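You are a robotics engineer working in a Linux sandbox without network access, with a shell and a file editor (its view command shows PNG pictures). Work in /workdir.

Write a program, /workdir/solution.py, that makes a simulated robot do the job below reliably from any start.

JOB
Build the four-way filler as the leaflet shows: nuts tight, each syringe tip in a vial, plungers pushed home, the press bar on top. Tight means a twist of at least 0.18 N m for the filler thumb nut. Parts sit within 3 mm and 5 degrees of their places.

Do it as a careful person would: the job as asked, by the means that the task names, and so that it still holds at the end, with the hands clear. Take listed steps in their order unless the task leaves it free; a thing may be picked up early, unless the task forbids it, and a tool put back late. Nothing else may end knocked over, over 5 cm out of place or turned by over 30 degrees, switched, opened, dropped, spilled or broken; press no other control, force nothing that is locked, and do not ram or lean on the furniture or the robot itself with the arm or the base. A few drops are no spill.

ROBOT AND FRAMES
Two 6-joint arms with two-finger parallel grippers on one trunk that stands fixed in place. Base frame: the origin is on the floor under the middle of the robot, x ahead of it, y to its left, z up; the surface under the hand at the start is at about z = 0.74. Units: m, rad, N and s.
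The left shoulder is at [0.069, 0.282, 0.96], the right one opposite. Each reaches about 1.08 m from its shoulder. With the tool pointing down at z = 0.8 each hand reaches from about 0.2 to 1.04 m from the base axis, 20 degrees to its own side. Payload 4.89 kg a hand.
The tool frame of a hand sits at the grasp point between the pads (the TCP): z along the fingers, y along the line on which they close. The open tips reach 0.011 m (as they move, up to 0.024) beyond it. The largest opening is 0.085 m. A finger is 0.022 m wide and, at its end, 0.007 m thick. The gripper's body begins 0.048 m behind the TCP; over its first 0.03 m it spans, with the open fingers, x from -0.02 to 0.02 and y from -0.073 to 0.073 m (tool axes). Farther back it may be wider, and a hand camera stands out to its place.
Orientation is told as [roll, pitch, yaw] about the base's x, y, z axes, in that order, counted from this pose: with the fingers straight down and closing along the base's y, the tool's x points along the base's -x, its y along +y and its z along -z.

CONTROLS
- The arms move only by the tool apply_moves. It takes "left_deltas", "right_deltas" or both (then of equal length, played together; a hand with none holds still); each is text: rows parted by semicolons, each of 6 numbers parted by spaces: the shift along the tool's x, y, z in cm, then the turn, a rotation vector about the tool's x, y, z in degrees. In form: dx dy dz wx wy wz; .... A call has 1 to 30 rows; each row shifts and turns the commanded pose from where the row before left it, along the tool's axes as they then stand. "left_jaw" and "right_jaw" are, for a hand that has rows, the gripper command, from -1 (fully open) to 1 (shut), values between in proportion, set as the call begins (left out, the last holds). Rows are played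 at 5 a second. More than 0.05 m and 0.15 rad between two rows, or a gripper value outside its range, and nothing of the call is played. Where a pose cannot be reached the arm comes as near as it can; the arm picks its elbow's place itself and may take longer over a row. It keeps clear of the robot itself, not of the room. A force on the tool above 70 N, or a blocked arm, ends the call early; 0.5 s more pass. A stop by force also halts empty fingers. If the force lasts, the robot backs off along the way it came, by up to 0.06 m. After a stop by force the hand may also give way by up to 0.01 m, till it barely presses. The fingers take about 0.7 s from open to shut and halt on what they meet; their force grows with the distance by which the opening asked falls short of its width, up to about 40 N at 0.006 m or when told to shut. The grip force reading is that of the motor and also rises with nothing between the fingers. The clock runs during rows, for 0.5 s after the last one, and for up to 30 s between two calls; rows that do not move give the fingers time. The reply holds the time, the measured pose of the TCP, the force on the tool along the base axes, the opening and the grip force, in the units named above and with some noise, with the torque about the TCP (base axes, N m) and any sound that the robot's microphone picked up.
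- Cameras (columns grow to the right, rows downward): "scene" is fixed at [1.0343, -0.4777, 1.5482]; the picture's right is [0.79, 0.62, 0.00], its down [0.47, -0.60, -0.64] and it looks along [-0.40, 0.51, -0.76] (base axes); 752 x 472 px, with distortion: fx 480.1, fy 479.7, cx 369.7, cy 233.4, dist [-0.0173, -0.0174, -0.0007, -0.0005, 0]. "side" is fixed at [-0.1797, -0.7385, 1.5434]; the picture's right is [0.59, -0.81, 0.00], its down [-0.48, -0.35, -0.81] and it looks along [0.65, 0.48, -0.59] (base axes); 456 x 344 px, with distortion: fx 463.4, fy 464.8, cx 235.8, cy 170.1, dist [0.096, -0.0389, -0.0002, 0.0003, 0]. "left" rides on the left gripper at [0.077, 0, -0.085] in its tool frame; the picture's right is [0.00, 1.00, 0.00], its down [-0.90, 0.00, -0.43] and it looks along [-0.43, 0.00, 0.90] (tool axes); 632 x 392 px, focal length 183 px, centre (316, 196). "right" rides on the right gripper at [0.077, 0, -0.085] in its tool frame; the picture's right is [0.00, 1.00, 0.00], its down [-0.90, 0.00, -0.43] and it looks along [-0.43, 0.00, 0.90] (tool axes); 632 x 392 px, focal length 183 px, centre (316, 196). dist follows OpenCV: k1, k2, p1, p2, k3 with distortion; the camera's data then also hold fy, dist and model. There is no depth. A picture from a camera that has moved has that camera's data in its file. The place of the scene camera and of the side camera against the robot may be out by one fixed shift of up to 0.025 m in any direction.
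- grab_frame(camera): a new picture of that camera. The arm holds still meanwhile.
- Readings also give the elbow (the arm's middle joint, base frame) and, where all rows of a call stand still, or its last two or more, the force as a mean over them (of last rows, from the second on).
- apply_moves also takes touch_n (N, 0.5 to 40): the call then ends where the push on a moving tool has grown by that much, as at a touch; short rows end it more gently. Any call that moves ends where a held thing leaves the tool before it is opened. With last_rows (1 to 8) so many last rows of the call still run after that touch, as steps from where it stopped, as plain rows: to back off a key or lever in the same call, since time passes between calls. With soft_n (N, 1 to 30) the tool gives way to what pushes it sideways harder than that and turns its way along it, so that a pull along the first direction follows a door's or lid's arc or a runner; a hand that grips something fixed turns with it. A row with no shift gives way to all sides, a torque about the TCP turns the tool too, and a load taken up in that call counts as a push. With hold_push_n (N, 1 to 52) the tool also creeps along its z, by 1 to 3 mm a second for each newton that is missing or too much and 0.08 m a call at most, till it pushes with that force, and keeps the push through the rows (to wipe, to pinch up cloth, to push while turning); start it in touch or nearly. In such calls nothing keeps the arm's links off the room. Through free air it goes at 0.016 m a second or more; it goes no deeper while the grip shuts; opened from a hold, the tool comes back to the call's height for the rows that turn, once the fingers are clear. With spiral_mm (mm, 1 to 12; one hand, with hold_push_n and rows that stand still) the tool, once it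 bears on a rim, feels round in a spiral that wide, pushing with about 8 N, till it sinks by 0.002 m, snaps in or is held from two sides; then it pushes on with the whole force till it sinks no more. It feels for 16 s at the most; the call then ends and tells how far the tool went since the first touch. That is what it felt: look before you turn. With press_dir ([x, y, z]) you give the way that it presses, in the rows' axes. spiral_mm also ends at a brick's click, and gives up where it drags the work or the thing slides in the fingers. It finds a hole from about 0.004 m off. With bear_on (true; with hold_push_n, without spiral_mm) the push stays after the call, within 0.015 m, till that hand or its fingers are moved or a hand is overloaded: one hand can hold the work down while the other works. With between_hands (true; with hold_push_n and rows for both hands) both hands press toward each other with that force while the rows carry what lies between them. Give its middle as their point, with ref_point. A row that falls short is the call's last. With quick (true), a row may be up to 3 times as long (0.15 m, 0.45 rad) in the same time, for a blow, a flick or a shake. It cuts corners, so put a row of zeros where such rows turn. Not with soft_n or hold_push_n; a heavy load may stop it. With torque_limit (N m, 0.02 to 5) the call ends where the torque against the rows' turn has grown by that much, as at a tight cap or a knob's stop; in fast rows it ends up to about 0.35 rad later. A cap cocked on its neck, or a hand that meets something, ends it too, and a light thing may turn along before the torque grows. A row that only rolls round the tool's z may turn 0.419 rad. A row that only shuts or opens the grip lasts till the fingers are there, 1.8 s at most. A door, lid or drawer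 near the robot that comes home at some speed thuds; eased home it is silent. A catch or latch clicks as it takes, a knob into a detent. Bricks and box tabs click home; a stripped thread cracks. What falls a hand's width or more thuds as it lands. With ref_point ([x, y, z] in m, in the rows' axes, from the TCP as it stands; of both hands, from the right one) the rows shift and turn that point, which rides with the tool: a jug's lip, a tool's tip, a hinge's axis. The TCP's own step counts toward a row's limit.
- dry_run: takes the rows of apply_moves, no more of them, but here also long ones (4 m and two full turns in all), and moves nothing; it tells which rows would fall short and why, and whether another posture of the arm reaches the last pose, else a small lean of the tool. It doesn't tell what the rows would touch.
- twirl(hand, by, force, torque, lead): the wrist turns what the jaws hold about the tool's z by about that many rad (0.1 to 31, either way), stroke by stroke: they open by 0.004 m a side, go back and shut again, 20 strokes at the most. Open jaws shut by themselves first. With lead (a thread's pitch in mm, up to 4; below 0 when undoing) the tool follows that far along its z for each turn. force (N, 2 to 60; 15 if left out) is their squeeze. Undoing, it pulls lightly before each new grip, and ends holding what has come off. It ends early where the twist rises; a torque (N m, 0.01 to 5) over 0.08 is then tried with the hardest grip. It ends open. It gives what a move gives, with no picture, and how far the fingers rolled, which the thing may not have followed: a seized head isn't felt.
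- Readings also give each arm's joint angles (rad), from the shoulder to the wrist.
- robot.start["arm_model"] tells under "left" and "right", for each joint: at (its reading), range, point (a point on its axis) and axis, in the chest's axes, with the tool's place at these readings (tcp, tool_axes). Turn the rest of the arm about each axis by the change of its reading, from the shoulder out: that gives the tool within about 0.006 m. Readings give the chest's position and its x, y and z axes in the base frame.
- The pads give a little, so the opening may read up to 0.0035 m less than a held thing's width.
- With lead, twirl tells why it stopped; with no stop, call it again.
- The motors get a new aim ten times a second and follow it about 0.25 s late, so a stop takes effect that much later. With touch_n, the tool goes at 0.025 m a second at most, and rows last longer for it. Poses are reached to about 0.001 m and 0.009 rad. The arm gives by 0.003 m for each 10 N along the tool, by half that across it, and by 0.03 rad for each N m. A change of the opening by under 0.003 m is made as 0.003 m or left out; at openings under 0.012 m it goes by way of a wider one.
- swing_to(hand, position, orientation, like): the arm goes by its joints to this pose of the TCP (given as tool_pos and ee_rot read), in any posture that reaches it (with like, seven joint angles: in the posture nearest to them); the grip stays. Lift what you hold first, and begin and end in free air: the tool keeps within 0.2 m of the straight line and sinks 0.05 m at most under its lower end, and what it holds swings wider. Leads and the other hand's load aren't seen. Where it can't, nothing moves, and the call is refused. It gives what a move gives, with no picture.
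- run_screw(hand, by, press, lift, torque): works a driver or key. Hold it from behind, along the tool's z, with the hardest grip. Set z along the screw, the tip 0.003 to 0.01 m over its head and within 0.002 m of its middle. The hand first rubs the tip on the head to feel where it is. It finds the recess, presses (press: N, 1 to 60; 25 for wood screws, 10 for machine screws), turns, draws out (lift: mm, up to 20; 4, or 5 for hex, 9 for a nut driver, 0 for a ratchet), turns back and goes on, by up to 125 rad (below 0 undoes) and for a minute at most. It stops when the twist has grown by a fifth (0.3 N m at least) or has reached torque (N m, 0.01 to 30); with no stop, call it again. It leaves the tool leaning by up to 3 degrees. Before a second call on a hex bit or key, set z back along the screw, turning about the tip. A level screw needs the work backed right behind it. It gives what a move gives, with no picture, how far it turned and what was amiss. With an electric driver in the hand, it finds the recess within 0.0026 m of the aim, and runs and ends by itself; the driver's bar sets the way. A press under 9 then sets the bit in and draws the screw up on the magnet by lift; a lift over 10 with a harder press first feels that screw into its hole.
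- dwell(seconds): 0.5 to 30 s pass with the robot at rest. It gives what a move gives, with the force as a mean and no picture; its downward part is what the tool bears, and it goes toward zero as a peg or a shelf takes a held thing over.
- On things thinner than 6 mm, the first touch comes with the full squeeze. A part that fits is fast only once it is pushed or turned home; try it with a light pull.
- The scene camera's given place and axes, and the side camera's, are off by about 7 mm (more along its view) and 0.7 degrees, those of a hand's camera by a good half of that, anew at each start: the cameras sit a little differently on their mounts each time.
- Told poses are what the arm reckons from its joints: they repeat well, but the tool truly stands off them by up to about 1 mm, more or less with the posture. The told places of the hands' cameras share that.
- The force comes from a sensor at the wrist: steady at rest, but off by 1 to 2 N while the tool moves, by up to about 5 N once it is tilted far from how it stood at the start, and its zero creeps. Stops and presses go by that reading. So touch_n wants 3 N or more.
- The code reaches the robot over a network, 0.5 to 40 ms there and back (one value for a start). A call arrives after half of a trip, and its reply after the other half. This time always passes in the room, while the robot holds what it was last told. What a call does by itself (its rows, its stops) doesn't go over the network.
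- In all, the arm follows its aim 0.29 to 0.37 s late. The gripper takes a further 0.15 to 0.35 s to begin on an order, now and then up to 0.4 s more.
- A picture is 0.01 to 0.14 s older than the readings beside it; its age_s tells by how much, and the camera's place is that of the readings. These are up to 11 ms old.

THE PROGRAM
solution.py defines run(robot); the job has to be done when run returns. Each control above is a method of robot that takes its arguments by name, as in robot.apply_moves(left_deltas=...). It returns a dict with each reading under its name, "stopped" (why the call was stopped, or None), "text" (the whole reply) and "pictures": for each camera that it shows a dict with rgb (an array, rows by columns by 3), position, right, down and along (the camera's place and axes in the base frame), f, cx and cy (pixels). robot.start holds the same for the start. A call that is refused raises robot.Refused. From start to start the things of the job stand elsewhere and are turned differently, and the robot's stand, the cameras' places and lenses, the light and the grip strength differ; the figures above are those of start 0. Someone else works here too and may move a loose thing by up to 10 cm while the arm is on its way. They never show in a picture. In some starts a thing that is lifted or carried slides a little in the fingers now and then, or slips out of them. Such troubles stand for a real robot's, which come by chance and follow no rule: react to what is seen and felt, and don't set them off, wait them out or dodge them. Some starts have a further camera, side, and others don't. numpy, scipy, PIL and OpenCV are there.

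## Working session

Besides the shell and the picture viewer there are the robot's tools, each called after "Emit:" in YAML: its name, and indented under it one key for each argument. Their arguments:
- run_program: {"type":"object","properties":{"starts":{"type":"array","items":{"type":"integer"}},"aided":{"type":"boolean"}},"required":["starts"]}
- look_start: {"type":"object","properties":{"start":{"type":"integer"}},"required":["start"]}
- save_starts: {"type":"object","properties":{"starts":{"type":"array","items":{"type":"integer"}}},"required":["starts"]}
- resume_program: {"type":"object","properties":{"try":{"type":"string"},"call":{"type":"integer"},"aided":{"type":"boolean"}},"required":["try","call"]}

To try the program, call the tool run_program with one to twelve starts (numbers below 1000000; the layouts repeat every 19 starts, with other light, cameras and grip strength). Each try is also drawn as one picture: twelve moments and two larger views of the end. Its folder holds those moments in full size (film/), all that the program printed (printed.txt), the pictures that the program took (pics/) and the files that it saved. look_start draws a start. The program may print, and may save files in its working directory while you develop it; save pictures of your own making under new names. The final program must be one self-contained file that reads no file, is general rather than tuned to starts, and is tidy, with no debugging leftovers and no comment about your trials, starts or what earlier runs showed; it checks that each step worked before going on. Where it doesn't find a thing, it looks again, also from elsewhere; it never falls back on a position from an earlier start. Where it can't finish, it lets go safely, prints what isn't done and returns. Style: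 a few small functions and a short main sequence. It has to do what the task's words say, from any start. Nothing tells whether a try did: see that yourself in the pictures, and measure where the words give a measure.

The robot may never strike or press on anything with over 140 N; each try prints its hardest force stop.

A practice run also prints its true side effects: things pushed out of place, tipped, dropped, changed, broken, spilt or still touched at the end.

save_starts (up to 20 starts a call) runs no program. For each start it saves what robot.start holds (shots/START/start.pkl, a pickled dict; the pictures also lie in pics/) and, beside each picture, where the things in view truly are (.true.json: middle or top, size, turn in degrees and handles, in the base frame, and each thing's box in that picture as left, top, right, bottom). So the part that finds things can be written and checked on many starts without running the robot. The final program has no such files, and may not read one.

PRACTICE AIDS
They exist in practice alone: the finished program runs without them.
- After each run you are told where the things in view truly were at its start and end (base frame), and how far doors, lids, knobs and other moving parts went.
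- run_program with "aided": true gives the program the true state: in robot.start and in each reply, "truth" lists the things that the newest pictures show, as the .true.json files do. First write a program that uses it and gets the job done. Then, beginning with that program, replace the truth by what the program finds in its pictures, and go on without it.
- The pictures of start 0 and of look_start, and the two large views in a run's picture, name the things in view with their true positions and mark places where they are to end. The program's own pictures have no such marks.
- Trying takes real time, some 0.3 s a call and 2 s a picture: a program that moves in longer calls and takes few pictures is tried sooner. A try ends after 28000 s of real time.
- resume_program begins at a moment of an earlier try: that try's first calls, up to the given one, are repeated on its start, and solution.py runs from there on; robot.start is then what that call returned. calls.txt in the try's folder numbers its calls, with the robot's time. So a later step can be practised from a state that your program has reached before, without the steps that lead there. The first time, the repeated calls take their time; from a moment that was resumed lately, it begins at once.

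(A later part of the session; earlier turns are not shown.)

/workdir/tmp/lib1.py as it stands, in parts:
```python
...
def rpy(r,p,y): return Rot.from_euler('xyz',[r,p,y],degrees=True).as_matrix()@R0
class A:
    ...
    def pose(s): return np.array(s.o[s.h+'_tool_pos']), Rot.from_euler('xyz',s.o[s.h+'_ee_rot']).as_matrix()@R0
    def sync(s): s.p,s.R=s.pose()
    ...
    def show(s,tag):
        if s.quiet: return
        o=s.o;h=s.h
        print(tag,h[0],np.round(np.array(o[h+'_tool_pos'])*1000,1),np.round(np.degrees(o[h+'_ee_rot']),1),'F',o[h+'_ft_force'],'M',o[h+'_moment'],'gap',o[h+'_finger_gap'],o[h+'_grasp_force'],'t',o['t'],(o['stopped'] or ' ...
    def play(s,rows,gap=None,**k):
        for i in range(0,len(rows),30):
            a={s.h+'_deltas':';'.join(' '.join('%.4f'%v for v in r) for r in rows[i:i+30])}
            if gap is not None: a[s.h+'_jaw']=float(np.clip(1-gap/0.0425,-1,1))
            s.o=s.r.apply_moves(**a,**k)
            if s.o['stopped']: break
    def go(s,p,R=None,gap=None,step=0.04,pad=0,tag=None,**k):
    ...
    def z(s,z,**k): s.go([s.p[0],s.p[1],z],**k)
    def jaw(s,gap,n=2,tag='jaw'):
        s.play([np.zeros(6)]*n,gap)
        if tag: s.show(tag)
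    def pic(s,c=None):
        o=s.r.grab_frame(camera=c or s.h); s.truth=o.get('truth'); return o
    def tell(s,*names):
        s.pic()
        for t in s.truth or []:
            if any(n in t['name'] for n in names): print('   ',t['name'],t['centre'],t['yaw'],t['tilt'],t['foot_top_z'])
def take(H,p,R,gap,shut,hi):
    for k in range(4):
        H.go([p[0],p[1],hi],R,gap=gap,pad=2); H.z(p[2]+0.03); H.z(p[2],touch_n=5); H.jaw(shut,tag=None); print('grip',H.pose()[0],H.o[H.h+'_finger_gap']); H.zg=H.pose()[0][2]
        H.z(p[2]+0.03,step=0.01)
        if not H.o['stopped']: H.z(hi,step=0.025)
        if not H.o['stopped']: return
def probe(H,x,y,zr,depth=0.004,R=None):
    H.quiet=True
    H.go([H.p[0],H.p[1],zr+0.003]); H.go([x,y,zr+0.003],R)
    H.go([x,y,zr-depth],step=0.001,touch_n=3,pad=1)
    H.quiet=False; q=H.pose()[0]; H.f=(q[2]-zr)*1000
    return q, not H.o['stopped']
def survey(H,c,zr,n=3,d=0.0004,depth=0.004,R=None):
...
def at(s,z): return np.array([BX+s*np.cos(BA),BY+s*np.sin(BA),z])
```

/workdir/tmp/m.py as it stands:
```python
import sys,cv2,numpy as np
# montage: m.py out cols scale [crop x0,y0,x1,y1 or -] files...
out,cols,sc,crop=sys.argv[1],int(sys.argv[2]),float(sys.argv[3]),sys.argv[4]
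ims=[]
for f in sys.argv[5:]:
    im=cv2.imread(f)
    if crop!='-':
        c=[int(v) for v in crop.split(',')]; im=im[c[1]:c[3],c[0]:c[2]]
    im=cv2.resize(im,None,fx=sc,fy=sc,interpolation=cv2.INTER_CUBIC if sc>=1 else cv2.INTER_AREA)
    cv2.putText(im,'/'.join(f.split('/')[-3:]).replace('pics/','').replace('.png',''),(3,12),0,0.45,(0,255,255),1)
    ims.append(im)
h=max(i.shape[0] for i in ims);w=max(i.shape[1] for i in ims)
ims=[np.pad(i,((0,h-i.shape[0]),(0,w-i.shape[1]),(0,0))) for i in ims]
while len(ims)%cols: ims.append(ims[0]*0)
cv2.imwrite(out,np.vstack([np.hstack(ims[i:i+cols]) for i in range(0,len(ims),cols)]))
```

Emit:
resume_program:
  try: "015_start18"
  call: 164
  aided: true

```text
start 18: the program ran to its end; ended at 543 s after 97 calls; force stops 0; side effects: none; picture: runs/016_start18/film.png
truly, at the start (base frame, m): filler base middle [0.702, -0.072, 0.751], turned -93.0 degrees; filler upright middle [0.82, -0.311, 0.824], turned -79.0 degrees; filler upright middle [0.833, -0.374, 0.824], turned -79.0 degrees; syringe plate middle [0.609, -0.361, 0.76], turned -70.0 degrees; glass vial middle [0.587, -0.017, 0.773], turned -140.0 degrees; syringe barrel middle [0.787, 0.354, 0.789], turned -101.0 degrees; glass vial middle [0.627, 0.372, 0.773], turned 161.0 degrees; syringe barrel middle [0.778, 0.307, 0.789], turned -101.0 degrees; glass vial middle [0.592, 0.022, 0.773], turned -165.0 degrees; syringe barrel middle [0.769, 0.26, 0.789], turned -101.0 degrees; glass vial middle [0.489, -0.191, 0.773], turned 160.0 degrees; syringe barrel middle [0.759, 0.213, 0.789], turned -101.0 degrees; press bar middle [0.544, -0.418, 0.765], turned 118.0 degrees; filler thumb nut middle [0.722, 0.116, 0.748], turned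 -7.0 degrees; filler thumb nut middle [0.475, 0.101, 0.748], turned 66.0 degrees; filler plunger middle [0.668, 0.314, 0.791], turned -84.0 degrees
truly, at the end (base frame, m): filler base middle [0.702, -0.072, 0.751], turned -93.0 degrees; filler upright middle [0.707, 0.033, 0.824], turned -93.0 degrees; filler upright middle [0.697, -0.177, 0.824], turned -92.0 degrees; syringe plate middle [0.702, -0.072, 0.885], turned 88.0 degrees; glass vial middle [0.699, -0.132, 0.779], turned 37.0 degrees; syringe barrel middle [0.787, 0.354, 0.789], turned -101.0 degrees; glass vial middle [0.701, -0.092, 0.779], turned -22.0 degrees; syringe barrel middle [0.778, 0.307, 0.789], turned -101.0 degrees; glass vial middle [0.703, -0.052, 0.779], turned 12.0 degrees; syringe barrel middle [0.769, 0.26, 0.789], turned -101.0 degrees; glass vial middle [0.706, -0.013, 0.779], turned -22.0 degrees; syringe barrel middle [0.759, 0.213, 0.789], turned -101.0 degrees; press bar middle [0.544, -0.418, 0.765], turned 118.0 degrees; filler thumb nut middle [0.707, 0.033, 0.897], turned -15.0 degrees; filler thumb nut middle [0.475, 0.101, 0.748], turned 66.0 degrees; filler plunger middle [0.668, 0.314, 0.791], turned -84.0 degrees
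0]]
fingers rolled: 18.675
strokes: 7
    filler base [0.702, -0.072, 0.751] -93.0 0 [0.74, 0.762]
    syringe plate [0.701, -0.071, 0.885] 87.0 0 [0.881, 0.889]
    filler thumb nut [0.707, 0.033, 0.9] 3.0 0 [0.892, 0.908]
    filler thumb nut [0.475, 0.101, 0.748] 66.0 0 [0.74, 0.756]
t: 507.1
left_tool_pos: [0.7071, 0.0322, 0.9174]
left_ee_rot: [-0.01, -0.014, -2.976]
left_ft_force: [0.8, 0.2, -0.2]
left_mean force: [0.64, 0.13, -0.08]
left_moment: [-0.02, 0.11, -0.01]
left_finger_gap: 0.0388
left_grasp_force: 0.1
left_joint angles: [0.361, 0.703, 0.0, 1.187, 1.873, 1.573, -2.613]
left_elbow: [0.3141, 0.316, 1.284]
right_tool_pos: [0.4517, -0.4708, 1.0497]
right_ee_rot: [-0.002, -0.003, 0.009]
right_ft_force: [-0.2, 0.1, -0.2]
right_mean force: [-0.13, 0.15, -0.3]
right_moment: [0.04, -0.01, 0.0]
right_finger_gap: 0.0604
right_grasp_force: 0.0
right_joint angles: [-0.475, -0.271, 0.0, 2.042, 1.775, 1.571, -0.483]
right_elbow: [-0.0382, -0.3621, 1.3702]
chest position: [0.0001, -0.0001, 0.9602]
chest axes: [[1.0, 0.0, 0.0], [0.0, 1.0, 0.0], [0.0, 0.0, 1.0]]
fingers rolled: 15.708
strokes: 6
    filler base [0.702, -0.072, 0.751] -93.0 0 [0.74, 0.762]
    syringe plate [0.702, -0.072, 0.885] 87.0 0 [0.881, 0.889]
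    filler thumb nut [0.707, 0.033, 0.897] -177.0 0 [0.889, 0.905]
    filler thumb nut [0.475, 0.101, 0.748] 66.0 0 [0.74, 0.756]
t: 542.6
left_tool_pos: [0.7081, 0.0322, 0.9178]
left_ee_rot: [0.002, 0.012, -0.513]
left_ft_force: [0.4, 0.2, -0.5]
left_mean force: [0.33, 0.18, -0.3]
left_moment: [-0.02, 0.09, -0.01]
left_finger_gap: 0.0392
left_grasp_force: 0.1
left_joint angles: [0.361, 0.702, 0.0, 1.19, 1.881, 1.574, -0.15]
left_elbow: [0.3141, 0.3159, 1.2851]
right_tool_pos: [0.4517, -0.4708, 1.0497]
right_ee_rot: [-0.002, -0.003, 0.009]
right_ft_force: [-0.3, 0.2, -0.4]
right_mean force: [-0.1, 0.18, -0.39]
right_moment: [0.02, -0.02, -0.01]
right_finger_gap: 0.0604
right_grasp_force: 0.0
right_joint angles: [-0.475, -0.271, 0.0, 2.042, 1.775, 1.571, -0.483]
right_elbow: [-0.0382, -0.3621, 1.3702]
chest position: [0.0001, -0.0001, 0.9602]
chest axes: [[1.0, 0.0, 0.0], [0.0, 1.0, 0.0], [0.0, 0.0, 1.0]]
fingers rolled: 3.63
strokes: 4
stopped: the twist at the wrist rose to the torque asked for
    filler base [0.702, -0.072, 0.751] -93.0 0 [0.74, 0.762]
    syringe plate [0.702, -0.072, 0.885] 88.0 0 [0.881, 0.889]
    filler thumb nut [0.707, 0.033, 0.897] -15.0 0 [0.889, 0.905]
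    filler thumb nut [0.475, 0.101, 0.748] 66.0 0 [0.74, 0.756]
```

```bash
cd /workdir; grep -v -E '^(right_|chest|left_joint|left_elbow)' runs/016_start18/printed.txt | head -60; ls runs/016_start18/pics | tail -12; tail -12 runs/016_start18/calls.txt
```

```text
grip [0.7221 0.1159 0.7663] 0.0256
  0.1  0.0  0.0  0.3  0.2
  0.0 -5.3 -4.5 -4.8 -5.3
 -5.2 -5.2 -4.8 -4.7  0.1
 -0.2 -4.3 -5.0 -5.1  0.1
  0.0  0.0 -5.2  0.1  0.0
miss z [929.1 929.3 929.3 929.4 929.6]
hits mean [-0.04  0.15] min [-1.1 -2. ] max [1.8 2.6] 12
noise [-0.03  0.06] [0.35 0.29] nearest misses [1.96 2.32 2.54 2.54 2.56]
touch l [706.7  33.3 921.3] [ 0.  -0.1 -0.1] F [0.7, 0.1, -1.8] M [-0.09, 0.1, -0.01] gap 0.0256 37.1 t 378.9  
    filler thumb nut [0.707, 0.033, 0.903] -7.0 0 [0.895, 0.911]
    filler thumb nut [0.475, 0.101, 0.748] 66.0 0 [0.74, 0.756]
t: 444.3
left_tool_pos: [0.7076, 0.0322, 0.9189]
left_ee_rot: [-0.007, 0.003, -2.974]
left_ft_force: [1.0, 0.2, 0.7]
left_mean force: [1.04, 0.11, 0.62]
left_moment: [0.0, 0.15, -0.01]
left_finger_gap: 0.0384
left_grasp_force: 0.0
fingers rolled: 18.675
strokes: 7
    filler base [0.702, -0.072, 0.751] -93.0 0 [0.74, 0.762]
    syringe plate [0.701, -0.071, 0.885] 87.0 0 [0.881, 0.889]
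    filler thumb nut [0.707, 0.033, 0.9] 3.0 0 [0.892, 0.908]
    filler thumb nut [0.475, 0.101, 0.748] 66.0 0 [0.74, 0.756]
t: 507.1
left_tool_pos: [0.7071, 0.0322, 0.9174]
left_ee_rot: [-0.01, -0.014, -2.976]
left_ft_force: [0.8, 0.2, -0.2]
left_mean force: [0.64, 0.13, -0.08]
left_moment: [-0.02, 0.11, -0.01]
left_finger_gap: 0.0388
left_grasp_force: 0.1
fingers rolled: 15.708
strokes: 6
    filler base [0.702, -0.072, 0.751] -93.0 0 [0.74, 0.762]
    syringe plate [0.702, -0.072, 0.885] 87.0 0 [0.881, 0.889]
    filler thumb nut [0.707, 0.033, 0.897] -177.0 0 [0.889, 0.905]
    filler thumb nut [0.475, 0.101, 0.748] 66.0 0 [0.74, 0.756]
t: 542.6
left_tool_pos: [0.7081, 0.0322, 0.9178]
left_ee_rot: [0.002, 0.012, -0.513]
left_ft_force: [0.4, 0.2, -0.5]
left_mean force: [0.33, 0.18, -0.3]
left_moment: [-0.02, 0.09, -0.01]
left_finger_gap: 0.0392
left_grasp_force: 0.1
fingers rolled: 3.63
strokes: 4
stopped: the twist at the wrist rose to the torque asked for
    filler base [0.702, -0.072, 0.751] -93.0 0 [0.74, 0.762]
    syringe plate [0.702, -0.072, 0.885] 88.0 0 [0.881, 0.889]
    filler thumb nut [0.707, 0.033, 0.897] -15.0 0 [0.889, 0.905]
    filler thumb nut [0.475, 0.101, 0.748] 66.0 0 [0.74, 0.756]
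206_left.json
206_left.png
208_left.json
208_left.png
293_left.json
293_left.png
296_left.json
296_left.png
299_left.json
299_left.png
302_left.json
302_left.png
250 371.5 s apply_moves
251 373.3 s apply_moves
252 374.2 s apply_moves
253 375.0 s apply_moves
254 378.9 s apply_moves
255 378.9 s grab_frame
256 444.3 s twirl
257 444.3 s grab_frame
258 507.1 s twirl
259 507.1 s grab_frame
260 542.6 s twirl
261 542.6 s grab_frame
```

```bash
cd /workdir; cat tmp/lib1.py > solution.py; cat >> solution.py <<'E'
BX,BY,BA=0.7022,-0.0718,np.radians(-92.7)
def Y(a): return rpy(0,0,(a+90)%180-90)
def run(robot):
    L=A(robot,'left'); R=A(robot,'right'); H=L
    H.z(0.97)
    for n,s in (((0.475,0.101),0.105),):
        H.go([H.p[0],H.p[1],0.97],Y(-80)); 
        take(H,list(n)+[0.767],Y(0),0.045,0,0.97); zg=H.zg; 
        H.go(at(s,0.97),Y(0)); H.z(zg+0.17); 
        H.z(zg+0.145,touch_n=4,step=0.001,tag='touch'); H.tell('nut')
        H.go(H.p-[0,0,0.002],step=0.001,tag='push'); H.tell('nut'); H.go(H.p+[0,0,0.002])
        for k in range(6):
            H.o=robot.twirl(hand='left',by=12,force=15,torque=0.25,lead=1.0); H.show('tw'); H.sync(); H.tell('nut')
            if 'twist' in H.o['text']: break
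    H.z(1.0); H.go(H.p,Y(-93))
    for c,s in (((0.759,0.213),0.06),((0.769,0.26),0.02)):
        take(H,list(c)+[0.843],Y(-101+90),0.032,0,1.02); zg=H.zg; H.pic()
        H.go(at(s,1.02),Y(-92.7+90)); H.pic(); H.z(zg+0.15); H.pic()
        H.z(zg+0.05,touch_n=4,step=0.002,tag='touch'); H.tell('barrel'); H.jaw(0.032); H.z(1.0); H.tell('barrel','vial')
    H.go([0.668,0.314,1.0]); H.tell('plunger')
    take(H,[0.668,0.314,0.843],Y(-84+90),0.032,0,1.03); zg=H.zg; H.pic(); H.tell('plunger')
    H.go(at(0.06,1.03),Y(-92.7+90)); H.tell('plunger'); H.z(zg+0.16); H.pic()
    H.z(zg+0.05,touch_n=4,step=0.002,tag='touch'); H.tell('plunger')
E
```

```text
(no output)
```

Emit:
resume_program:
  try: "016_start18"
  call: 260
  aided: true

```text
start 18: the program ran to its end; ended at 818 s after 75 calls; force stops 0; side effects: sy plunger1 is still touched; picture: runs/017_start18/film.png
truly, at the start (base frame, m): filler base middle [0.702, -0.072, 0.751], turned -93.0 degrees; filler upright middle [0.82, -0.311, 0.824], turned -79.0 degrees; filler upright middle [0.833, -0.374, 0.824], turned -79.0 degrees; syringe plate middle [0.609, -0.361, 0.76], turned -70.0 degrees; glass vial middle [0.587, -0.017, 0.773], turned -140.0 degrees; syringe barrel middle [0.787, 0.354, 0.789], turned -101.0 degrees; glass vial middle [0.627, 0.372, 0.773], turned 161.0 degrees; syringe barrel middle [0.778, 0.307, 0.789], turned -101.0 degrees; glass vial middle [0.592, 0.022, 0.773], turned -165.0 degrees; syringe barrel middle [0.769, 0.26, 0.789], turned -101.0 degrees; glass vial middle [0.489, -0.191, 0.773], turned 160.0 degrees; syringe barrel middle [0.759, 0.213, 0.789], turned -101.0 degrees; press bar middle [0.544, -0.418, 0.765], turned 118.0 degrees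; filler thumb nut middle [0.722, 0.116, 0.748], turned -7.0 degrees; filler thumb nut middle [0.475, 0.101, 0.748], turned 66.0 degrees; filler plunger middle [0.668, 0.314, 0.791], turned -84.0 degrees
truly, at the end (base frame, m): filler base middle [0.702, -0.072, 0.751], turned -93.0 degrees; filler upright middle [0.707, 0.033, 0.824], turned -93.0 degrees; filler upright middle [0.697, -0.177, 0.824], turned -93.0 degrees; syringe plate middle [0.702, -0.072, 0.885], turned 88.0 degrees; glass vial middle [0.699, -0.132, 0.779], turned 37.0 degrees; syringe barrel middle [0.787, 0.354, 0.789], turned -101.0 degrees; glass vial middle [0.701, -0.092, 0.779], turned -22.0 degrees; syringe barrel middle [0.778, 0.307, 0.789], turned -101.0 degrees; glass vial middle [0.703, -0.052, 0.779], turned 12.0 degrees; syringe barrel middle [0.701, -0.092, 0.848], turned -93.0 degrees; glass vial middle [0.706, -0.013, 0.779], turned -22.0 degrees; syringe barrel middle [0.699, -0.131, 0.848], turned -92.0 degrees; press bar middle [0.544, -0.418, 0.765], turned 118.0 degrees; filler thumb nut middle [0.707, 0.033, 0.897], turned -15.0 degrees; filler thumb nut middle [0.697, -0.177, 0.897], turned 51.0 degrees; filler plunger middle [0.702, -0.132, 0.934], turned -92.0 degrees
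 as much as was asked; the  
    syringe barrel [0.787, 0.354, 0.789] -101.0 0 [0.746, 0.832]
    syringe barrel [0.778, 0.307, 0.789] -101.0 0 [0.746, 0.832]
    syringe barrel [0.769, 0.26, 0.789] -101.0 0 [0.746, 0.832]
    syringe barrel [0.699, -0.132, 0.859] -93.0 1 [0.816, 0.902]
jaw l [ 699.6 -131.6  913.2] [ 0.   0.1 -2.7] F [0.3, 0.4, 0.8] M [-0.04, 0.05, 0.0] gap 0.0324 0.1 t 768.4  
    glass vial [0.699, -0.132, 0.779] 37.0 0 [0.746, 0.812]
    syringe barrel [0.787, 0.354, 0.789] -101.0 0 [0.746, 0.832]
    glass vial [0.701, -0.092, 0.779] -22.0 0 [0.746, 0.812]
    syringe barrel [0.778, 0.307, 0.789] -101.0 0 [0.746, 0.832]
    glass vial [0.703, -0.052, 0.779] 12.0 0 [0.746, 0.812]
    syringe barrel [0.769, 0.26, 0.789] -101.0 0 [0.746, 0.832]
    glass vial [0.706, -0.013, 0.779] -22.0 0 [0.746, 0.812]
    syringe barrel [0.699, -0.131, 0.848] -92.0 0 [0.805, 0.891]
grip [0.7698 0.2597 0.8427] 0.0208
touch l [701.6 -92.  913.2] [ 0.1 -0.1 -2.8] F [0.6, 0.8, 1.0] M [-0.08, 0.07, 0.01] gap 0.0208 37.4 t 795.6 stopped in row 12 (left hand): the force on the tool changed by as much as was asked; the  
    syringe barrel [0.787, 0.354, 0.789] -101.0 0 [0.746, 0.832]
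    syringe barrel [0.778, 0.307, 0.789] -101.0 0 [0.746, 0.832]
    syringe barrel [0.701, -0.092, 0.86] -93.0 0 [0.816, 0.903]
    syringe barrel [0.699, -0.131, 0.848] -92.0 0 [0.805, 0.891]
jaw l [701.6 -92.  913.2] [ 0.1 -0.1 -2.8] F [0.5, 0.3, 0.3] M [-0.03, 0.09, 0.01] gap 0.0324 0.1 t 797.1  
    glass vial [0.699, -0.132, 0.779] 37.0 0 [0.746, 0.812]
    syringe barrel [0.787, 0.354, 0.789] -101.0 0 [0.746, 0.832]
    glass vial [0.701, -0.092, 0.779] -22.0 0 [0.746, 0.812]
    syringe barrel [0.778, 0.307, 0.789] -101.0 0 [0.746, 0.832]
    glass vial [0.703, -0.052, 0.779] 12.0 0 [0.746, 0.812]
    syringe barrel [0.701, -0.092, 0.848] -93.0 0 [0.805, 0.891]
    glass vial [0.706, -0.013, 0.779] -22.0 0 [0.746, 0.812]
    syringe barrel [0.699, -0.131, 0.848] -92.0 0 [0.805, 0.891]
    filler plunger [0.668, 0.314, 0.791] -84.0 0 [0.746, 0.835]
grip [0.6678 0.314  0.8427] 0.0172
    filler plunger [0.668, 0.314, 0.978] -84.0 0 [0.933, 1.023]
    filler plunger [0.701, -0.132, 0.977] -92.0 0 [0.932, 1.022]
touch l [ 700.5 -132.2  986.1] [ 0.1  0.  -2.7] F [0.0, 0.6, 0.7] M [-0.07, 0.03, 0.0] gap 0.0172 37.9 t 817.6 stopped in row 11 (left hand): the force on the tool changed by as much as was asked; the  
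    filler plunger [0.702, -0.132, 0.934] -92.0 0 [0.889, 0.979]
```

```bash
cd /workdir; cat runs/017_start18/printed.txt | cut -c1-260; ls runs/017_start18/pics | grep png | tail -22 | tr '\n' ' '; tail -3 runs/017_start18/calls.txt
```

```text
grip [0.4751 0.1008 0.7674] 0.0256
touch l [ 696.9 -177.7  922.2] [ 0.1 -0.1  0.2] F [0.8, 0.3, 0.6] M [-0.02, 0.1, 0.0] gap 0.0256 37.4 t 565.1 stopped in row 20 (left hand): the force on the tool changed by as much as was asked; the  
    filler thumb nut [0.707, 0.033, 0.897] -15.0 0 [0.889, 0.905]
    filler thumb nut [0.697, -0.177, 0.903] 66.0 0 [0.895, 0.911]
push l [ 696.9 -177.7  922.2] [ 0.1 -0.1  0.2] F [0.6, 0.3, 4.1] M [0.03, 0.14, -0.01] gap 0.0256 38.1 t 566.4  
    filler thumb nut [0.707, 0.033, 0.897] -15.0 0 [0.889, 0.905]
    filler thumb nut [0.697, -0.177, 0.903] 66.0 0 [0.895, 0.911]
tw l [ 697.  -177.5  921.2] [  -0.6    0.  -147.4] F [0.9, 0.2, -0.2] M [-0.03, 0.13, -0.01] gap 0.0388 0.1 t 609.7  ['fingers rolled: 12.008', 'strokes: 5']
    filler thumb nut [0.707, 0.033, 0.897] -15.0 0 [0.889, 0.905]
    filler thumb nut [0.697, -0.177, 0.901] 100.0 0 [0.893, 0.909]
tw l [ 697.  -177.7  919.4] [   0.3    0.8 -115.1] F [0.3, 0.1, -0.4] M [-0.02, 0.08, 0.02] gap 0.0384 0.0 t 660.9  ['fingers rolled: 12.008', 'strokes: 5']
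    filler thumb nut [0.707, 0.033, 0.897] -15.0 0 [0.889, 0.905]
    filler thumb nut [0.697, -0.177, 0.899] 135.0 0 [0.891, 0.907]
tw l [ 696.8 -178.1  918.4] [  1.4   0.6 -82.7] F [0.6, 0.1, 0.3] M [-0.02, 0.09, -0.01] gap 0.0384 0.1 t 712.4  ['fingers rolled: 12.008', 'strokes: 5']
    filler thumb nut [0.707, 0.032, 0.897] -15.0 0 [0.889, 0.905]
    filler thumb nut [0.697, -0.177, 0.897] 170.0 0 [0.889, 0.905]
tw l [ 698.  -178.   918.6] [  0.8  -0.8 -23.1] F [0.5, 0.3, -0.4] M [-0.04, 0.1, 0.02] gap 0.0384 0.1 t 737.2 the twist at the wrist rose to the torque asked for ['fingers rolled: 1.763', 'strokes: 4', 'stopped: the twist at the wrist rose to the torque asked
    filler thumb nut [0.707, 0.033, 0.897] -15.0 0 [0.889, 0.905]
    filler thumb nut [0.698, -0.177, 0.897] 51.0 0 [0.889, 0.905]
grip [0.76   0.2131 0.8431] 0.0208
touch l [ 699.6 -131.6  913.2] [ 0.   0.1 -2.7] F [0.2, 0.4, 1.4] M [-0.05, 0.02, 0.0] gap 0.0208 37.5 t 767.0 stopped in row 13 (left hand): the force on the tool changed by as much as was asked; the  
    syringe barrel [0.787, 0.354, 0.789] -101.0 0 [0.746, 0.832]
    syringe barrel [0.778, 0.307, 0.789] -101.0 0 [0.746, 0.832]
    syringe barrel [0.769, 0.26, 0.789] -101.0 0 [0.746, 0.832]
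    syringe barrel [0.699, -0.132, 0.859] -93.0 1 [0.816, 0.902]
jaw l [ 699.6 -131.6  913.2] [ 0.   0.1 -2.7] F [0.3, 0.4, 0.8] M [-0.04, 0.05, 0.0] gap 0.0324 0.1 t 768.4  
    glass vial [0.699, -0.132, 0.779] 37.0 0 [0.746, 0.812]
    syringe barrel [0.787, 0.354, 0.789] -101.0 0 [0.746, 0.832]
    glass vial [0.701, -0.092, 0.779] -22.0 0 [0.746, 0.812]
    syringe barrel [0.778, 0.307, 0.789] -101.0 0 [0.746, 0.832]
    glass vial [0.703, -0.052, 0.779] 12.0 0 [0.746, 0.812]
    syringe barrel [0.769, 0.26, 0.789] -101.0 0 [0.746, 0.832]
    glass vial [0.706, -0.013, 0.779] -22.0 0 [0.746, 0.812]
    syringe barrel [0.699, -0.131, 0.848] -92.0 0 [0.805, 0.891]
grip [0.7698 0.2597 0.8427] 0.0208
touch l [701.6 -92.  913.2] [ 0.1 -0.1 -2.8] F [0.6, 0.8, 1.0] M [-0.08, 0.07, 0.01] gap 0.0208 37.4 t 795.6 stopped in row 12 (left hand): the force on the tool changed by as much as was asked; the  
    syringe barrel [0.787, 0.354, 0.789] -101.0 0 [0.746, 0.832]
    syringe barrel [0.778, 0.307, 0.789] -101.0 0 [0.746, 0.832]
    syringe barrel [0.701, -0.092, 0.86] -93.0 0 [0.816, 0.903]
    syringe barrel [0.699, -0.131, 0.848] -92.0 0 [0.805, 0.891]
jaw l [701.6 -92.  913.2] [ 0.1 -0.1 -2.8] F [0.5, 0.3, 0.3] M [-0.03, 0.09, 0.01] gap 0.0324 0.1 t 797.1  
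    glass vial [0.699, -0.132, 0.779] 37.0 0 [0.746, 0.812]
    syringe barrel [0.787, 0.354, 0.789] -101.0 0 [0.746, 0.832]
    glass vial [0.701, -0.092, 0.779] -22.0 0 [0.746, 0.812]
    syringe barrel [0.778, 0.307, 0.789] -101.0 0 [0.746, 0.832]
    glass vial [0.703, -0.052, 0.779] 12.0 0 [0.746, 0.812]
    syringe barrel [0.701, -0.092, 0.848] -93.0 0 [0.805, 0.891]
    glass vial [0.706, -0.013, 0.779] -22.0 0 [0.746, 0.812]
    syringe barrel [0.699, -0.131, 0.848] -92.0 0 [0.805, 0.891]
    filler plunger [0.668, 0.314, 0.791] -84.0 0 [0.746, 0.835]
grip [0.6678 0.314  0.8427] 0.0172
    filler plunger [0.668, 0.314, 0.978] -84.0 0 [0.933, 1.023]
    filler plunger [0.701, -0.132, 0.977] -92.0 0 [0.932, 1.022]
touch l [ 700.5 -132.2  986.1] [ 0.1  0.  -2.7] F [0.0, 0.6, 0.7] M [-0.07, 0.03, 0.0] gap 0.0172 37.9 t 817.6 stopped in row 11 (left hand): the force on the tool changed by as much as was asked; the  
    filler plunger [0.702, -0.132, 0.934] -92.0 0 [0.889, 0.979]
314_left.png 316_left.png 320_left.png 323_left.png 326_left.png 328_left.png 338_left.png 340_left.png 342_left.png 345_left.png 348_left.png 355_left.png 357_left.png 359_left.png 363_left.png 366_left.png 368_left.png 375_left.png 376_left.png 378_left.png 380_left.png 382_left.png 333 814.9 s grab_frame
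334 817.6 s apply_moves
335 817.6 s grab_frame
```

```bash
cd /workdir
P=runs/017_start18/pics; python3 tmp/m.py tmp/a.png 3 2.2 206,170,426,392 $P/375_left.png $P/376_left.png $P/378_left.png $P/380_left.png $P/382_left.png $P/342_left.png
```

```text
(no output)
```

View /workdir/tmp/a.png

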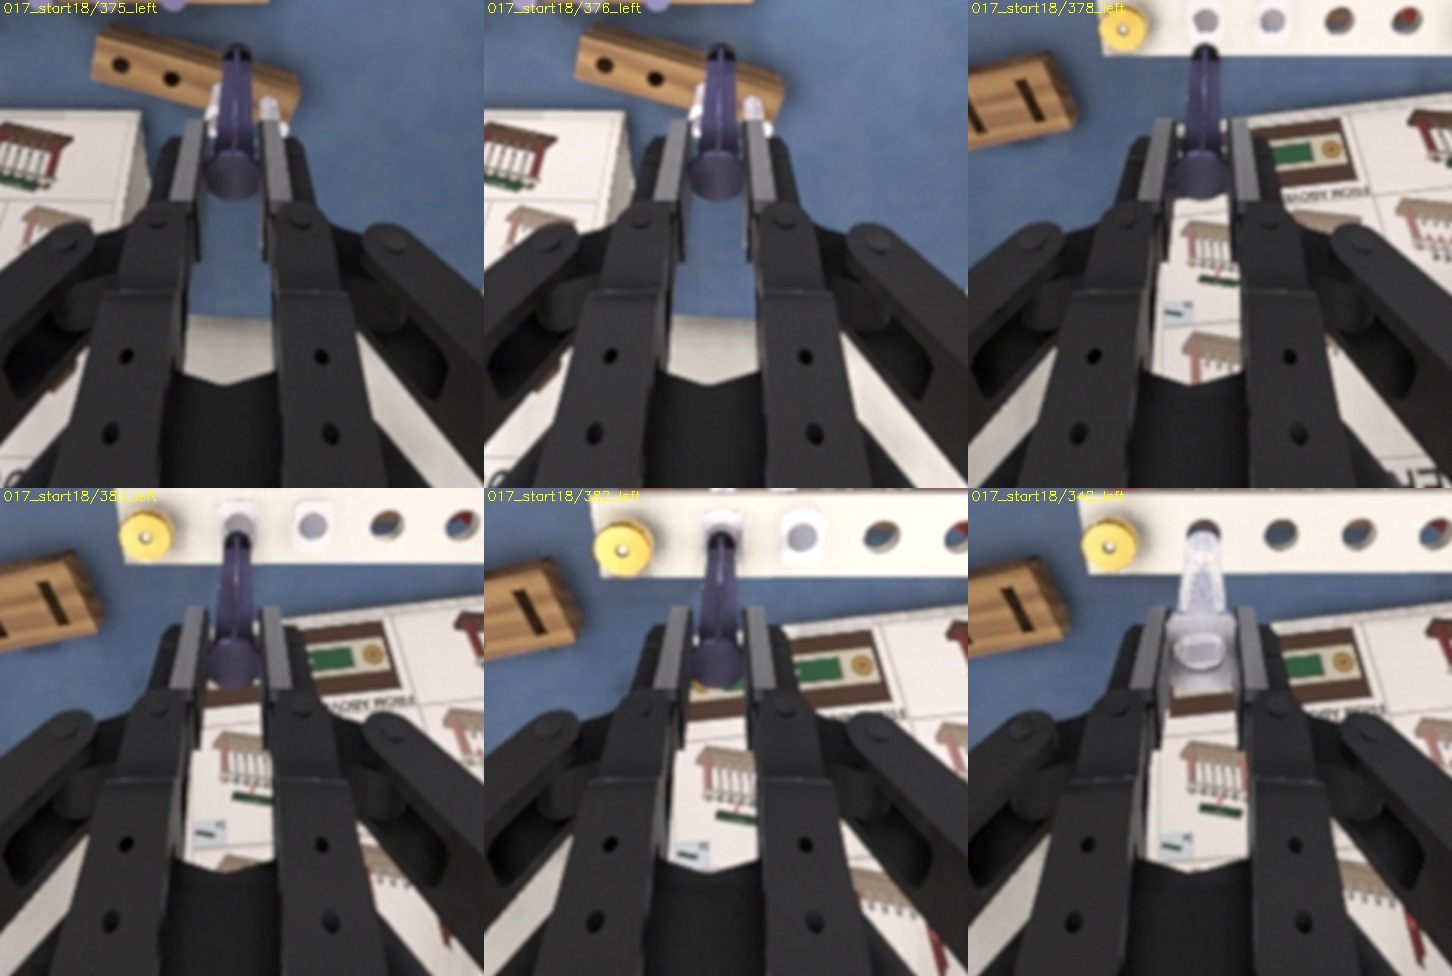

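```bash
cd /workdir; cat tmp/lib1.py > solution.py; cat >> solution.py <<'E'
BX,BY,BA=0.7022,-0.0718,np.radians(-92.7)
def Y(a): return rpy(0,0,(a+90)%180-90)
def run(robot):
    L=A(robot,'left'); R=A(robot,'right'); H=L
    H.z(0.995); H.go(H.p,Y(-2.7)); H.tell('plunger')
    c=at(0.06,0)-[0.001,0,0]
    survey(H,c,0.9885,n=3,d=0.001,depth=0.008)
    H.z(0.995); H.tell('plunger')
E
```

```text
(no output)
```

Emit:
resume_program:
  try: "017_start18"
  call: 334
  aided: true

```text
start 18: the program ran to its end; ended at 1024 s after 152 calls; force stops 0; side effects: sy plunger1 is still touched; picture: runs/018_start18/film.png
truly, at the start (base frame, m): filler base middle [0.702, -0.072, 0.751], turned -93.0 degrees; filler upright middle [0.82, -0.311, 0.824], turned -79.0 degrees; filler upright middle [0.833, -0.374, 0.824], turned -79.0 degrees; syringe plate middle [0.609, -0.361, 0.76], turned -70.0 degrees; glass vial middle [0.587, -0.017, 0.773], turned -140.0 degrees; syringe barrel middle [0.787, 0.354, 0.789], turned -101.0 degrees; glass vial middle [0.627, 0.372, 0.773], turned 161.0 degrees; syringe barrel middle [0.778, 0.307, 0.789], turned -101.0 degrees; glass vial middle [0.592, 0.022, 0.773], turned -165.0 degrees; syringe barrel middle [0.769, 0.26, 0.789], turned -101.0 degrees; glass vial middle [0.489, -0.191, 0.773], turned 160.0 degrees; syringe barrel middle [0.759, 0.213, 0.789], turned -101.0 degrees; press bar middle [0.544, -0.418, 0.765], turned 118.0 degrees; filler thumb nut middle [0.722, 0.116, 0.748], turned -7.0 degrees; filler thumb nut middle [0.475, 0.101, 0.748], turned 66.0 degrees; filler plunger middle [0.668, 0.314, 0.791], turned -84.0 degrees
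truly, at the end (base frame, m): filler base middle [0.702, -0.072, 0.751], turned -93.0 degrees; filler upright middle [0.707, 0.033, 0.824], turned -93.0 degrees; filler upright middle [0.698, -0.177, 0.824], turned -93.0 degrees; syringe plate middle [0.702, -0.072, 0.885], turned 88.0 degrees; glass vial middle [0.697, -0.13, 0.78], turned 43.0 degrees; syringe barrel middle [0.787, 0.354, 0.789], turned -101.0 degrees; glass vial middle [0.701, -0.092, 0.779], turned -22.0 degrees; syringe barrel middle [0.778, 0.307, 0.789], turned -101.0 degrees; glass vial middle [0.703, -0.052, 0.779], turned 12.0 degrees; syringe barrel middle [0.701, -0.092, 0.848], turned -93.0 degrees; glass vial middle [0.706, -0.013, 0.779], turned -22.0 degrees; syringe barrel middle [0.701, -0.133, 0.848], turned -91.0 degrees; press bar middle [0.544, -0.418, 0.765], turned 118.0 degrees; filler thumb nut middle [0.707, 0.033, 0.897], turned -15.0 degrees; filler thumb nut middle [0.698, -0.177, 0.897], turned 51.0 degrees; filler plunger middle [0.703, -0.128, 0.943], turned -92.0 degrees
    filler plunger [0.702, -0.132, 0.943] -92.0 0 [0.899, 0.988]
 -1.8 -1.8 -2.2 -2.0 -2.5 -1.9 -1.7
 -1.9 -2.3 -7.2 -7.8 -7.4 -2.1 -1.4
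 -1.8 -7.6 -7.4 -7.2 -7.5 -2.6 -2.1
 -1.5 -1.5 -7.6 -7.7 -5.2 -2.8 -2.0
 -1.6 -1.9 -7.3 -4.7 -3.2 -2.2 -2.0
 -1.6 -2.4 -4.6 -2.3 -2.6 -1.9 -1.3
 -2.1 -2.2 -2.7 -2.3 -1.7 -1.8 -1.3
miss z [983.3 986.2 986.5 986.7 987.2]
hits mean [-0.67 -0.46] min [-1.6 -1.9] max [0.8 0.5] 10
noise [ 0.04 -0.03] [0.4  0.35] nearest misses [1.38 1.61 2.05 2.16 2.17]
    filler plunger [0.703, -0.128, 0.943] -92.0 1 [0.899, 0.988]
```

```bash
cd /workdir; cat runs/018_start18/printed.txt | cut -c1-260; tail -2 runs/018_start18/calls.txt
```

```text
    filler plunger [0.702, -0.132, 0.943] -92.0 0 [0.899, 0.988]
 -1.8 -1.8 -2.2 -2.0 -2.5 -1.9 -1.7
 -1.9 -2.3 -7.2 -7.8 -7.4 -2.1 -1.4
 -1.8 -7.6 -7.4 -7.2 -7.5 -2.6 -2.1
 -1.5 -1.5 -7.6 -7.7 -5.2 -2.8 -2.0
 -1.6 -1.9 -7.3 -4.7 -3.2 -2.2 -2.0
 -1.6 -2.4 -4.6 -2.3 -2.6 -1.9 -1.3
 -2.1 -2.2 -2.7 -2.3 -1.7 -1.8 -1.3
miss z [983.3 986.2 986.5 986.7 987.2]
hits mean [-0.67 -0.46] min [-1.6 -1.9] max [0.8 0.5] 10
noise [ 0.04 -0.03] [0.4  0.35] nearest misses [1.38 1.61 2.05 2.16 2.17]
    filler plunger [0.703, -0.128, 0.943] -92.0 1 [0.899, 0.988]
485 1024.2 s apply_moves
486 1024.2 s grab_frame
```

```bash
cd /workdir; cat tmp/lib1.py > solution.py; cat >> solution.py <<'E'
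BX,BY,BA=0.7022,-0.0718,np.radians(-92.7)
def Y(a): return rpy(0,0,(a+90)%180-90)
def run(robot):
    L=A(robot,'left'); R=A(robot,'right'); H=L
    H.z(0.995); H.go(H.p,Y(-2.7))
    c=at(0.06,0)-[0.0017,0.0004,0]
    H.go([c[0],c[1],0.995]); H.z(0.97,touch_n=3,step=0.002,tag='t'); H.tell('plunger')
    for k in range(12):
        z=H.pose()[0][2]
        H.go([c[0],c[1],z-0.008],step=0.002,pad=3,tag='p'); 
        if H.o['left_ft_force'][2]>25 or z<0.925: break
    H.tell('plunger','barrel'); H.jaw(0.03); H.z(0.97); H.tell('plunger'); H.jaw(0)
    H.z(0.90,touch_n=4,step=0.002,tag='touch')
    for k in range(8):
        z=H.pose()[0][2]
        H.go([c[0],c[1],z-0.004],step=0.001,pad=3,tag='p'); 
        if H.o['left_ft_force'][2]>25: break
    H.z(1.0); H.tell('plunger','barrel','vial')
E
```

```text
(no output)
```

Emit:
resume_program:
  try: "017_start18"
  call: 334
  aided: true

```text
start 18: the program ran to its end; ended at 863 s after 28 calls; force stops 0; side effects: none; picture: runs/019_start18/film.png
truly, at the start (base frame, m): filler base middle [0.702, -0.072, 0.751], turned -93.0 degrees; filler upright middle [0.82, -0.311, 0.824], turned -79.0 degrees; filler upright middle [0.833, -0.374, 0.824], turned -79.0 degrees; syringe plate middle [0.609, -0.361, 0.76], turned -70.0 degrees; glass vial middle [0.587, -0.017, 0.773], turned -140.0 degrees; syringe barrel middle [0.787, 0.354, 0.789], turned -101.0 degrees; glass vial middle [0.627, 0.372, 0.773], turned 161.0 degrees; syringe barrel middle [0.778, 0.307, 0.789], turned -101.0 degrees; glass vial middle [0.592, 0.022, 0.773], turned -165.0 degrees; syringe barrel middle [0.769, 0.26, 0.789], turned -101.0 degrees; glass vial middle [0.489, -0.191, 0.773], turned 160.0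 degrees; syringe barrel middle [0.759, 0.213, 0.789], turned -101.0 degrees; press bar middle [0.544, -0.418, 0.765], turned 118.0 degrees; filler thumb nut middle [0.722, 0.116, 0.748], turned -7.0 degrees; filler thumb nut middle [0.475, 0.101, 0.748], turned 66.0 degrees; filler plunger middle [0.668, 0.314, 0.791], turned -84.0 degrees
truly, at the end (base frame, m): filler base middle [0.702, -0.072, 0.751], turned -93.0 degrees; filler upright middle [0.707, 0.033, 0.824], turned -93.0 degrees; filler upright middle [0.697, -0.177, 0.824], turned -93.0 degrees; syringe plate middle [0.702, -0.072, 0.885], turned 88.0 degrees; glass vial middle [0.699, -0.132, 0.779], turned 37.0 degrees; syringe barrel middle [0.787, 0.354, 0.789], turned -101.0 degrees; glass vial middle [0.701, -0.092, 0.779], turned -22.0 degrees; syringe barrel middle [0.778, 0.307, 0.789], turned -101.0 degrees; glass vial middle [0.703, -0.052, 0.779], turned 12.0 degrees; syringe barrel middle [0.701, -0.092, 0.848], turned -93.0 degrees; glass vial middle [0.706, -0.013, 0.779], turned -22.0 degrees; syringe barrel middle [0.699, -0.131, 0.848], turned -92.0 degrees; press bar middle [0.544, -0.418, 0.765], turned 118.0 degrees; filler thumb nut middle [0.707, 0.033, 0.897], turned -15.0 degrees; filler thumb nut middle [0.697, -0.177, 0.897], turned 51.0 degrees; filler plunger middle [0.699, -0.131, 0.86], turned -92.0 degrees
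 0.0172 38.0 t 836.4  
p l [ 697.6 -132.   916.1] [ 0.  -0.1 -2.7] F [0.2, 0.5, 0.2] M [-0.05, 0.06, 0.01] gap 0.0172 37.9 t 838.5  
    syringe barrel [0.787, 0.354, 0.789] -101.0 0 [0.746, 0.832]
    syringe barrel [0.778, 0.307, 0.789] -101.0 0 [0.746, 0.832]
    syringe barrel [0.701, -0.092, 0.848] -93.0 0 [0.805, 0.891]
    syringe barrel [0.699, -0.131, 0.848] -92.0 0 [0.805, 0.891]
    filler plunger [0.699, -0.132, 0.864] -92.0 0 [0.819, 0.909]
jaw l [ 697.6 -132.   916.1] [ 0.  -0.1 -2.7] F [0.3, 0.5, 0.2] M [-0.07, 0.06, 0.01] gap 0.0296 0.0 t 839.9  
    filler plunger [0.699, -0.131, 0.862] -92.0 0 [0.817, 0.906]
jaw l [ 697.7 -131.9  970.1] [ 0.  -0.1 -2.7] F [0.6, 0.2, 0.1] M [-0.04, 0.11, -0.01] gap 0.0 30.8 t 842.6  
touch l [ 698.  -132.2  930.1] [ 0.  -0.1 -2.7] F [0.3, 0.4, 1.8] M [-0.02, 0.09, -0.02] gap 0.0 27.7 t 847.8 stopped in row 23 (left hand): the force on the tool changed by as much as was asked; the  
p l [ 697.7 -132.   929.7] [-0.1 -0.2 -2.7] F [0.2, 0.6, 7.2] M [-0.07, 0.04, 0.0] gap 0.0 28.3 t 850.1  
p l [ 697.7 -132.1  929.6] [-0.1 -0.3 -2.7] F [0.5, 0.1, 9.2] M [-0.01, 0.09, 0.01] gap 0.0 27.4 t 851.7  
p l [ 697.4 -131.9  928.6] [-0.1 -0.4 -2.7] F [1.0, 0.1, 9.4] M [-0.06, 0.07, 0.02] gap 0.0 28.4 t 853.3  ['heard: snap']
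p l [ 697.9 -132.2  928.5] [-0.1 -0.4 -2.7] F [0.2, 0.5, 12.9] M [-0.01, 0.09, 0.02] gap 0.0 27.8 t 855.0  
p l [ 697.7 -132.1  928.4] [-0.2 -0.4 -2.7] F [0.4, 0.2, 14.4] M [-0.03, 0.06, 0.01] gap 0.0 28.0 t 856.6  
p l [ 697.5 -132.   928.4] [-0.2 -0.5 -2.7] F [0.6, 0.0, 16.0] M [-0.02, 0.07, 0.01] gap 0.0 28.2 t 858.2  
p l [ 697.8 -132.3  928.2] [-0.3 -0.6 -2.7] F [-0.3, 0.7, 23.1] M [-0.05, 0.07, 0.01] gap 0.0 28.2 t 860.5  
p l [ 697.8 -132.4  928.2] [-0.3 -0.6 -2.7] F [-0.3, 0.8, 26.4] M [-0.05, 0.1, 0.01] gap 0.0 27.9 t 862.1  
SHORT l [ 697.6 -132.   985.7] [ 0.  -0.1 -2.7] F [0.6, 0.7, -0.8] M [-0.1, 0.12, -0.01] gap 0.0 29.9 t 863.2  
    glass vial [0.699, -0.132, 0.779] 37.0 0 [0.746, 0.812]
    syringe barrel [0.787, 0.354, 0.789] -101.0 0 [0.746, 0.832]
    glass vial [0.701, -0.092, 0.779] -22.0 0 [0.746, 0.812]
    syringe barrel [0.778, 0.307, 0.789] -101.0 0 [0.746, 0.832]
    glass vial [0.703, -0.052, 0.779] 12.0 0 [0.746, 0.812]
    syringe barrel [0.701, -0.092, 0.848] -93.0 0 [0.805, 0.891]
    glass vial [0.706, -0.013, 0.779] -22.0 0 [0.746, 0.812]
    syringe barrel [0.699, -0.131, 0.848] -92.0 0 [0.805, 0.891]
    filler plunger [0.699, -0.131, 0.86] -92.0 0 [0.816, 0.905]
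```

```bash
cd /workdir; tail -2 runs/019_start18/calls.txt
```

```text
361 863.2 s apply_moves
362 863.2 s grab_frame
```

```bash
cd /workdir
cat tmp/lib1.py > solution.py; cat >> solution.py <<'E'
BX,BY,BA=0.7022,-0.0718,np.radians(-92.7)
def Y(a): return rpy(0,0,(a+90)%180-90)
def run(robot):
    L=A(robot,'left'); R=A(robot,'right'); H=L
    H.go([H.p[0],H.p[1],1.02],Y(0))
    for c,s in (((0.778,0.307),-0.02),((0.787,0.354),-0.06)):
        take(H,list(c)+[0.848],Y(-101+90),0.032,0,1.03); zg=H.zg; H.pic()
        H.go(at(s,1.03),Y(-92.7+90)); H.z(zg+0.15); 
        H.z(zg+0.05,touch_n=4,step=0.002,tag='touch'); H.tell('barrel'); H.jaw(0.032); H.z(1.03)
    H.tell('barrel','vial')
    for k,s in ((1,0.02),(2,-0.02),(3,-0.06)):
        c=np.array([0.668,0.314])+k*0.048*np.array([np.cos(np.radians(-84)),np.sin(np.radians(-84))])
        H.go([c[0]-0.02,c[1],0.95]); H.pic()
        take(H,list(c)+[0.843],Y(-84+90),0.032,0,1.03); zg=H.zg; H.pic()
        H.go(at(s,1.03),Y(-92.7+90)); H.z(zg+0.155); H.pic()
        g=np.array([(i+j/2,j*.866) for i in range(-5,6) for j in range(-5,6)])*0.0015
        for o in g[np.argsort(np.linalg.norm(g,axis=1),kind='stable')][:37]:
            q,ok=probe(H,*(at(s,0)[:2]+o),zg+0.145,0.006); print('%.1f'%H.f,end=' ')
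            if ok: break
        print(o); H.z(zg+0.06,touch_n=4,step=0.003,tag='down'); H.jaw(0.03); H.z(0.945); H.go(at(s,0.945),gap=0,pad=4)
        H.z(0.92,touch_n=4,step=0.002,tag='touch')
        H.play([np.zeros(6)]*10,hold_push_n=20); H.sync(); H.show('press'); H.z(1.0,tag='up')
    L.go([0.45,0.45,1.05],Y(0)); H=R
    H.go([0.52,-0.418,0.95]); H.tell('bar')
    take(H,[0.544,-0.418,0.756+0.026],Y(118),0.05,0,1.0); zg=H.zg; H.pic()
    H.go(at(0,1.0),Y(-92.7)); H.pic(); H.z(zg+0.16); H.z(zg+0.13,touch_n=4,step=0.001,tag='touch'); H.tell('bar')
    H.play([np.zeros(6)]*10,hold_push_n=12); H.sync(); H.show('press'); H.jaw(0.05); H.z(1.0); H.tell('bar','plunger'); H.pic('scene')
E
```

```text
(no output)
```

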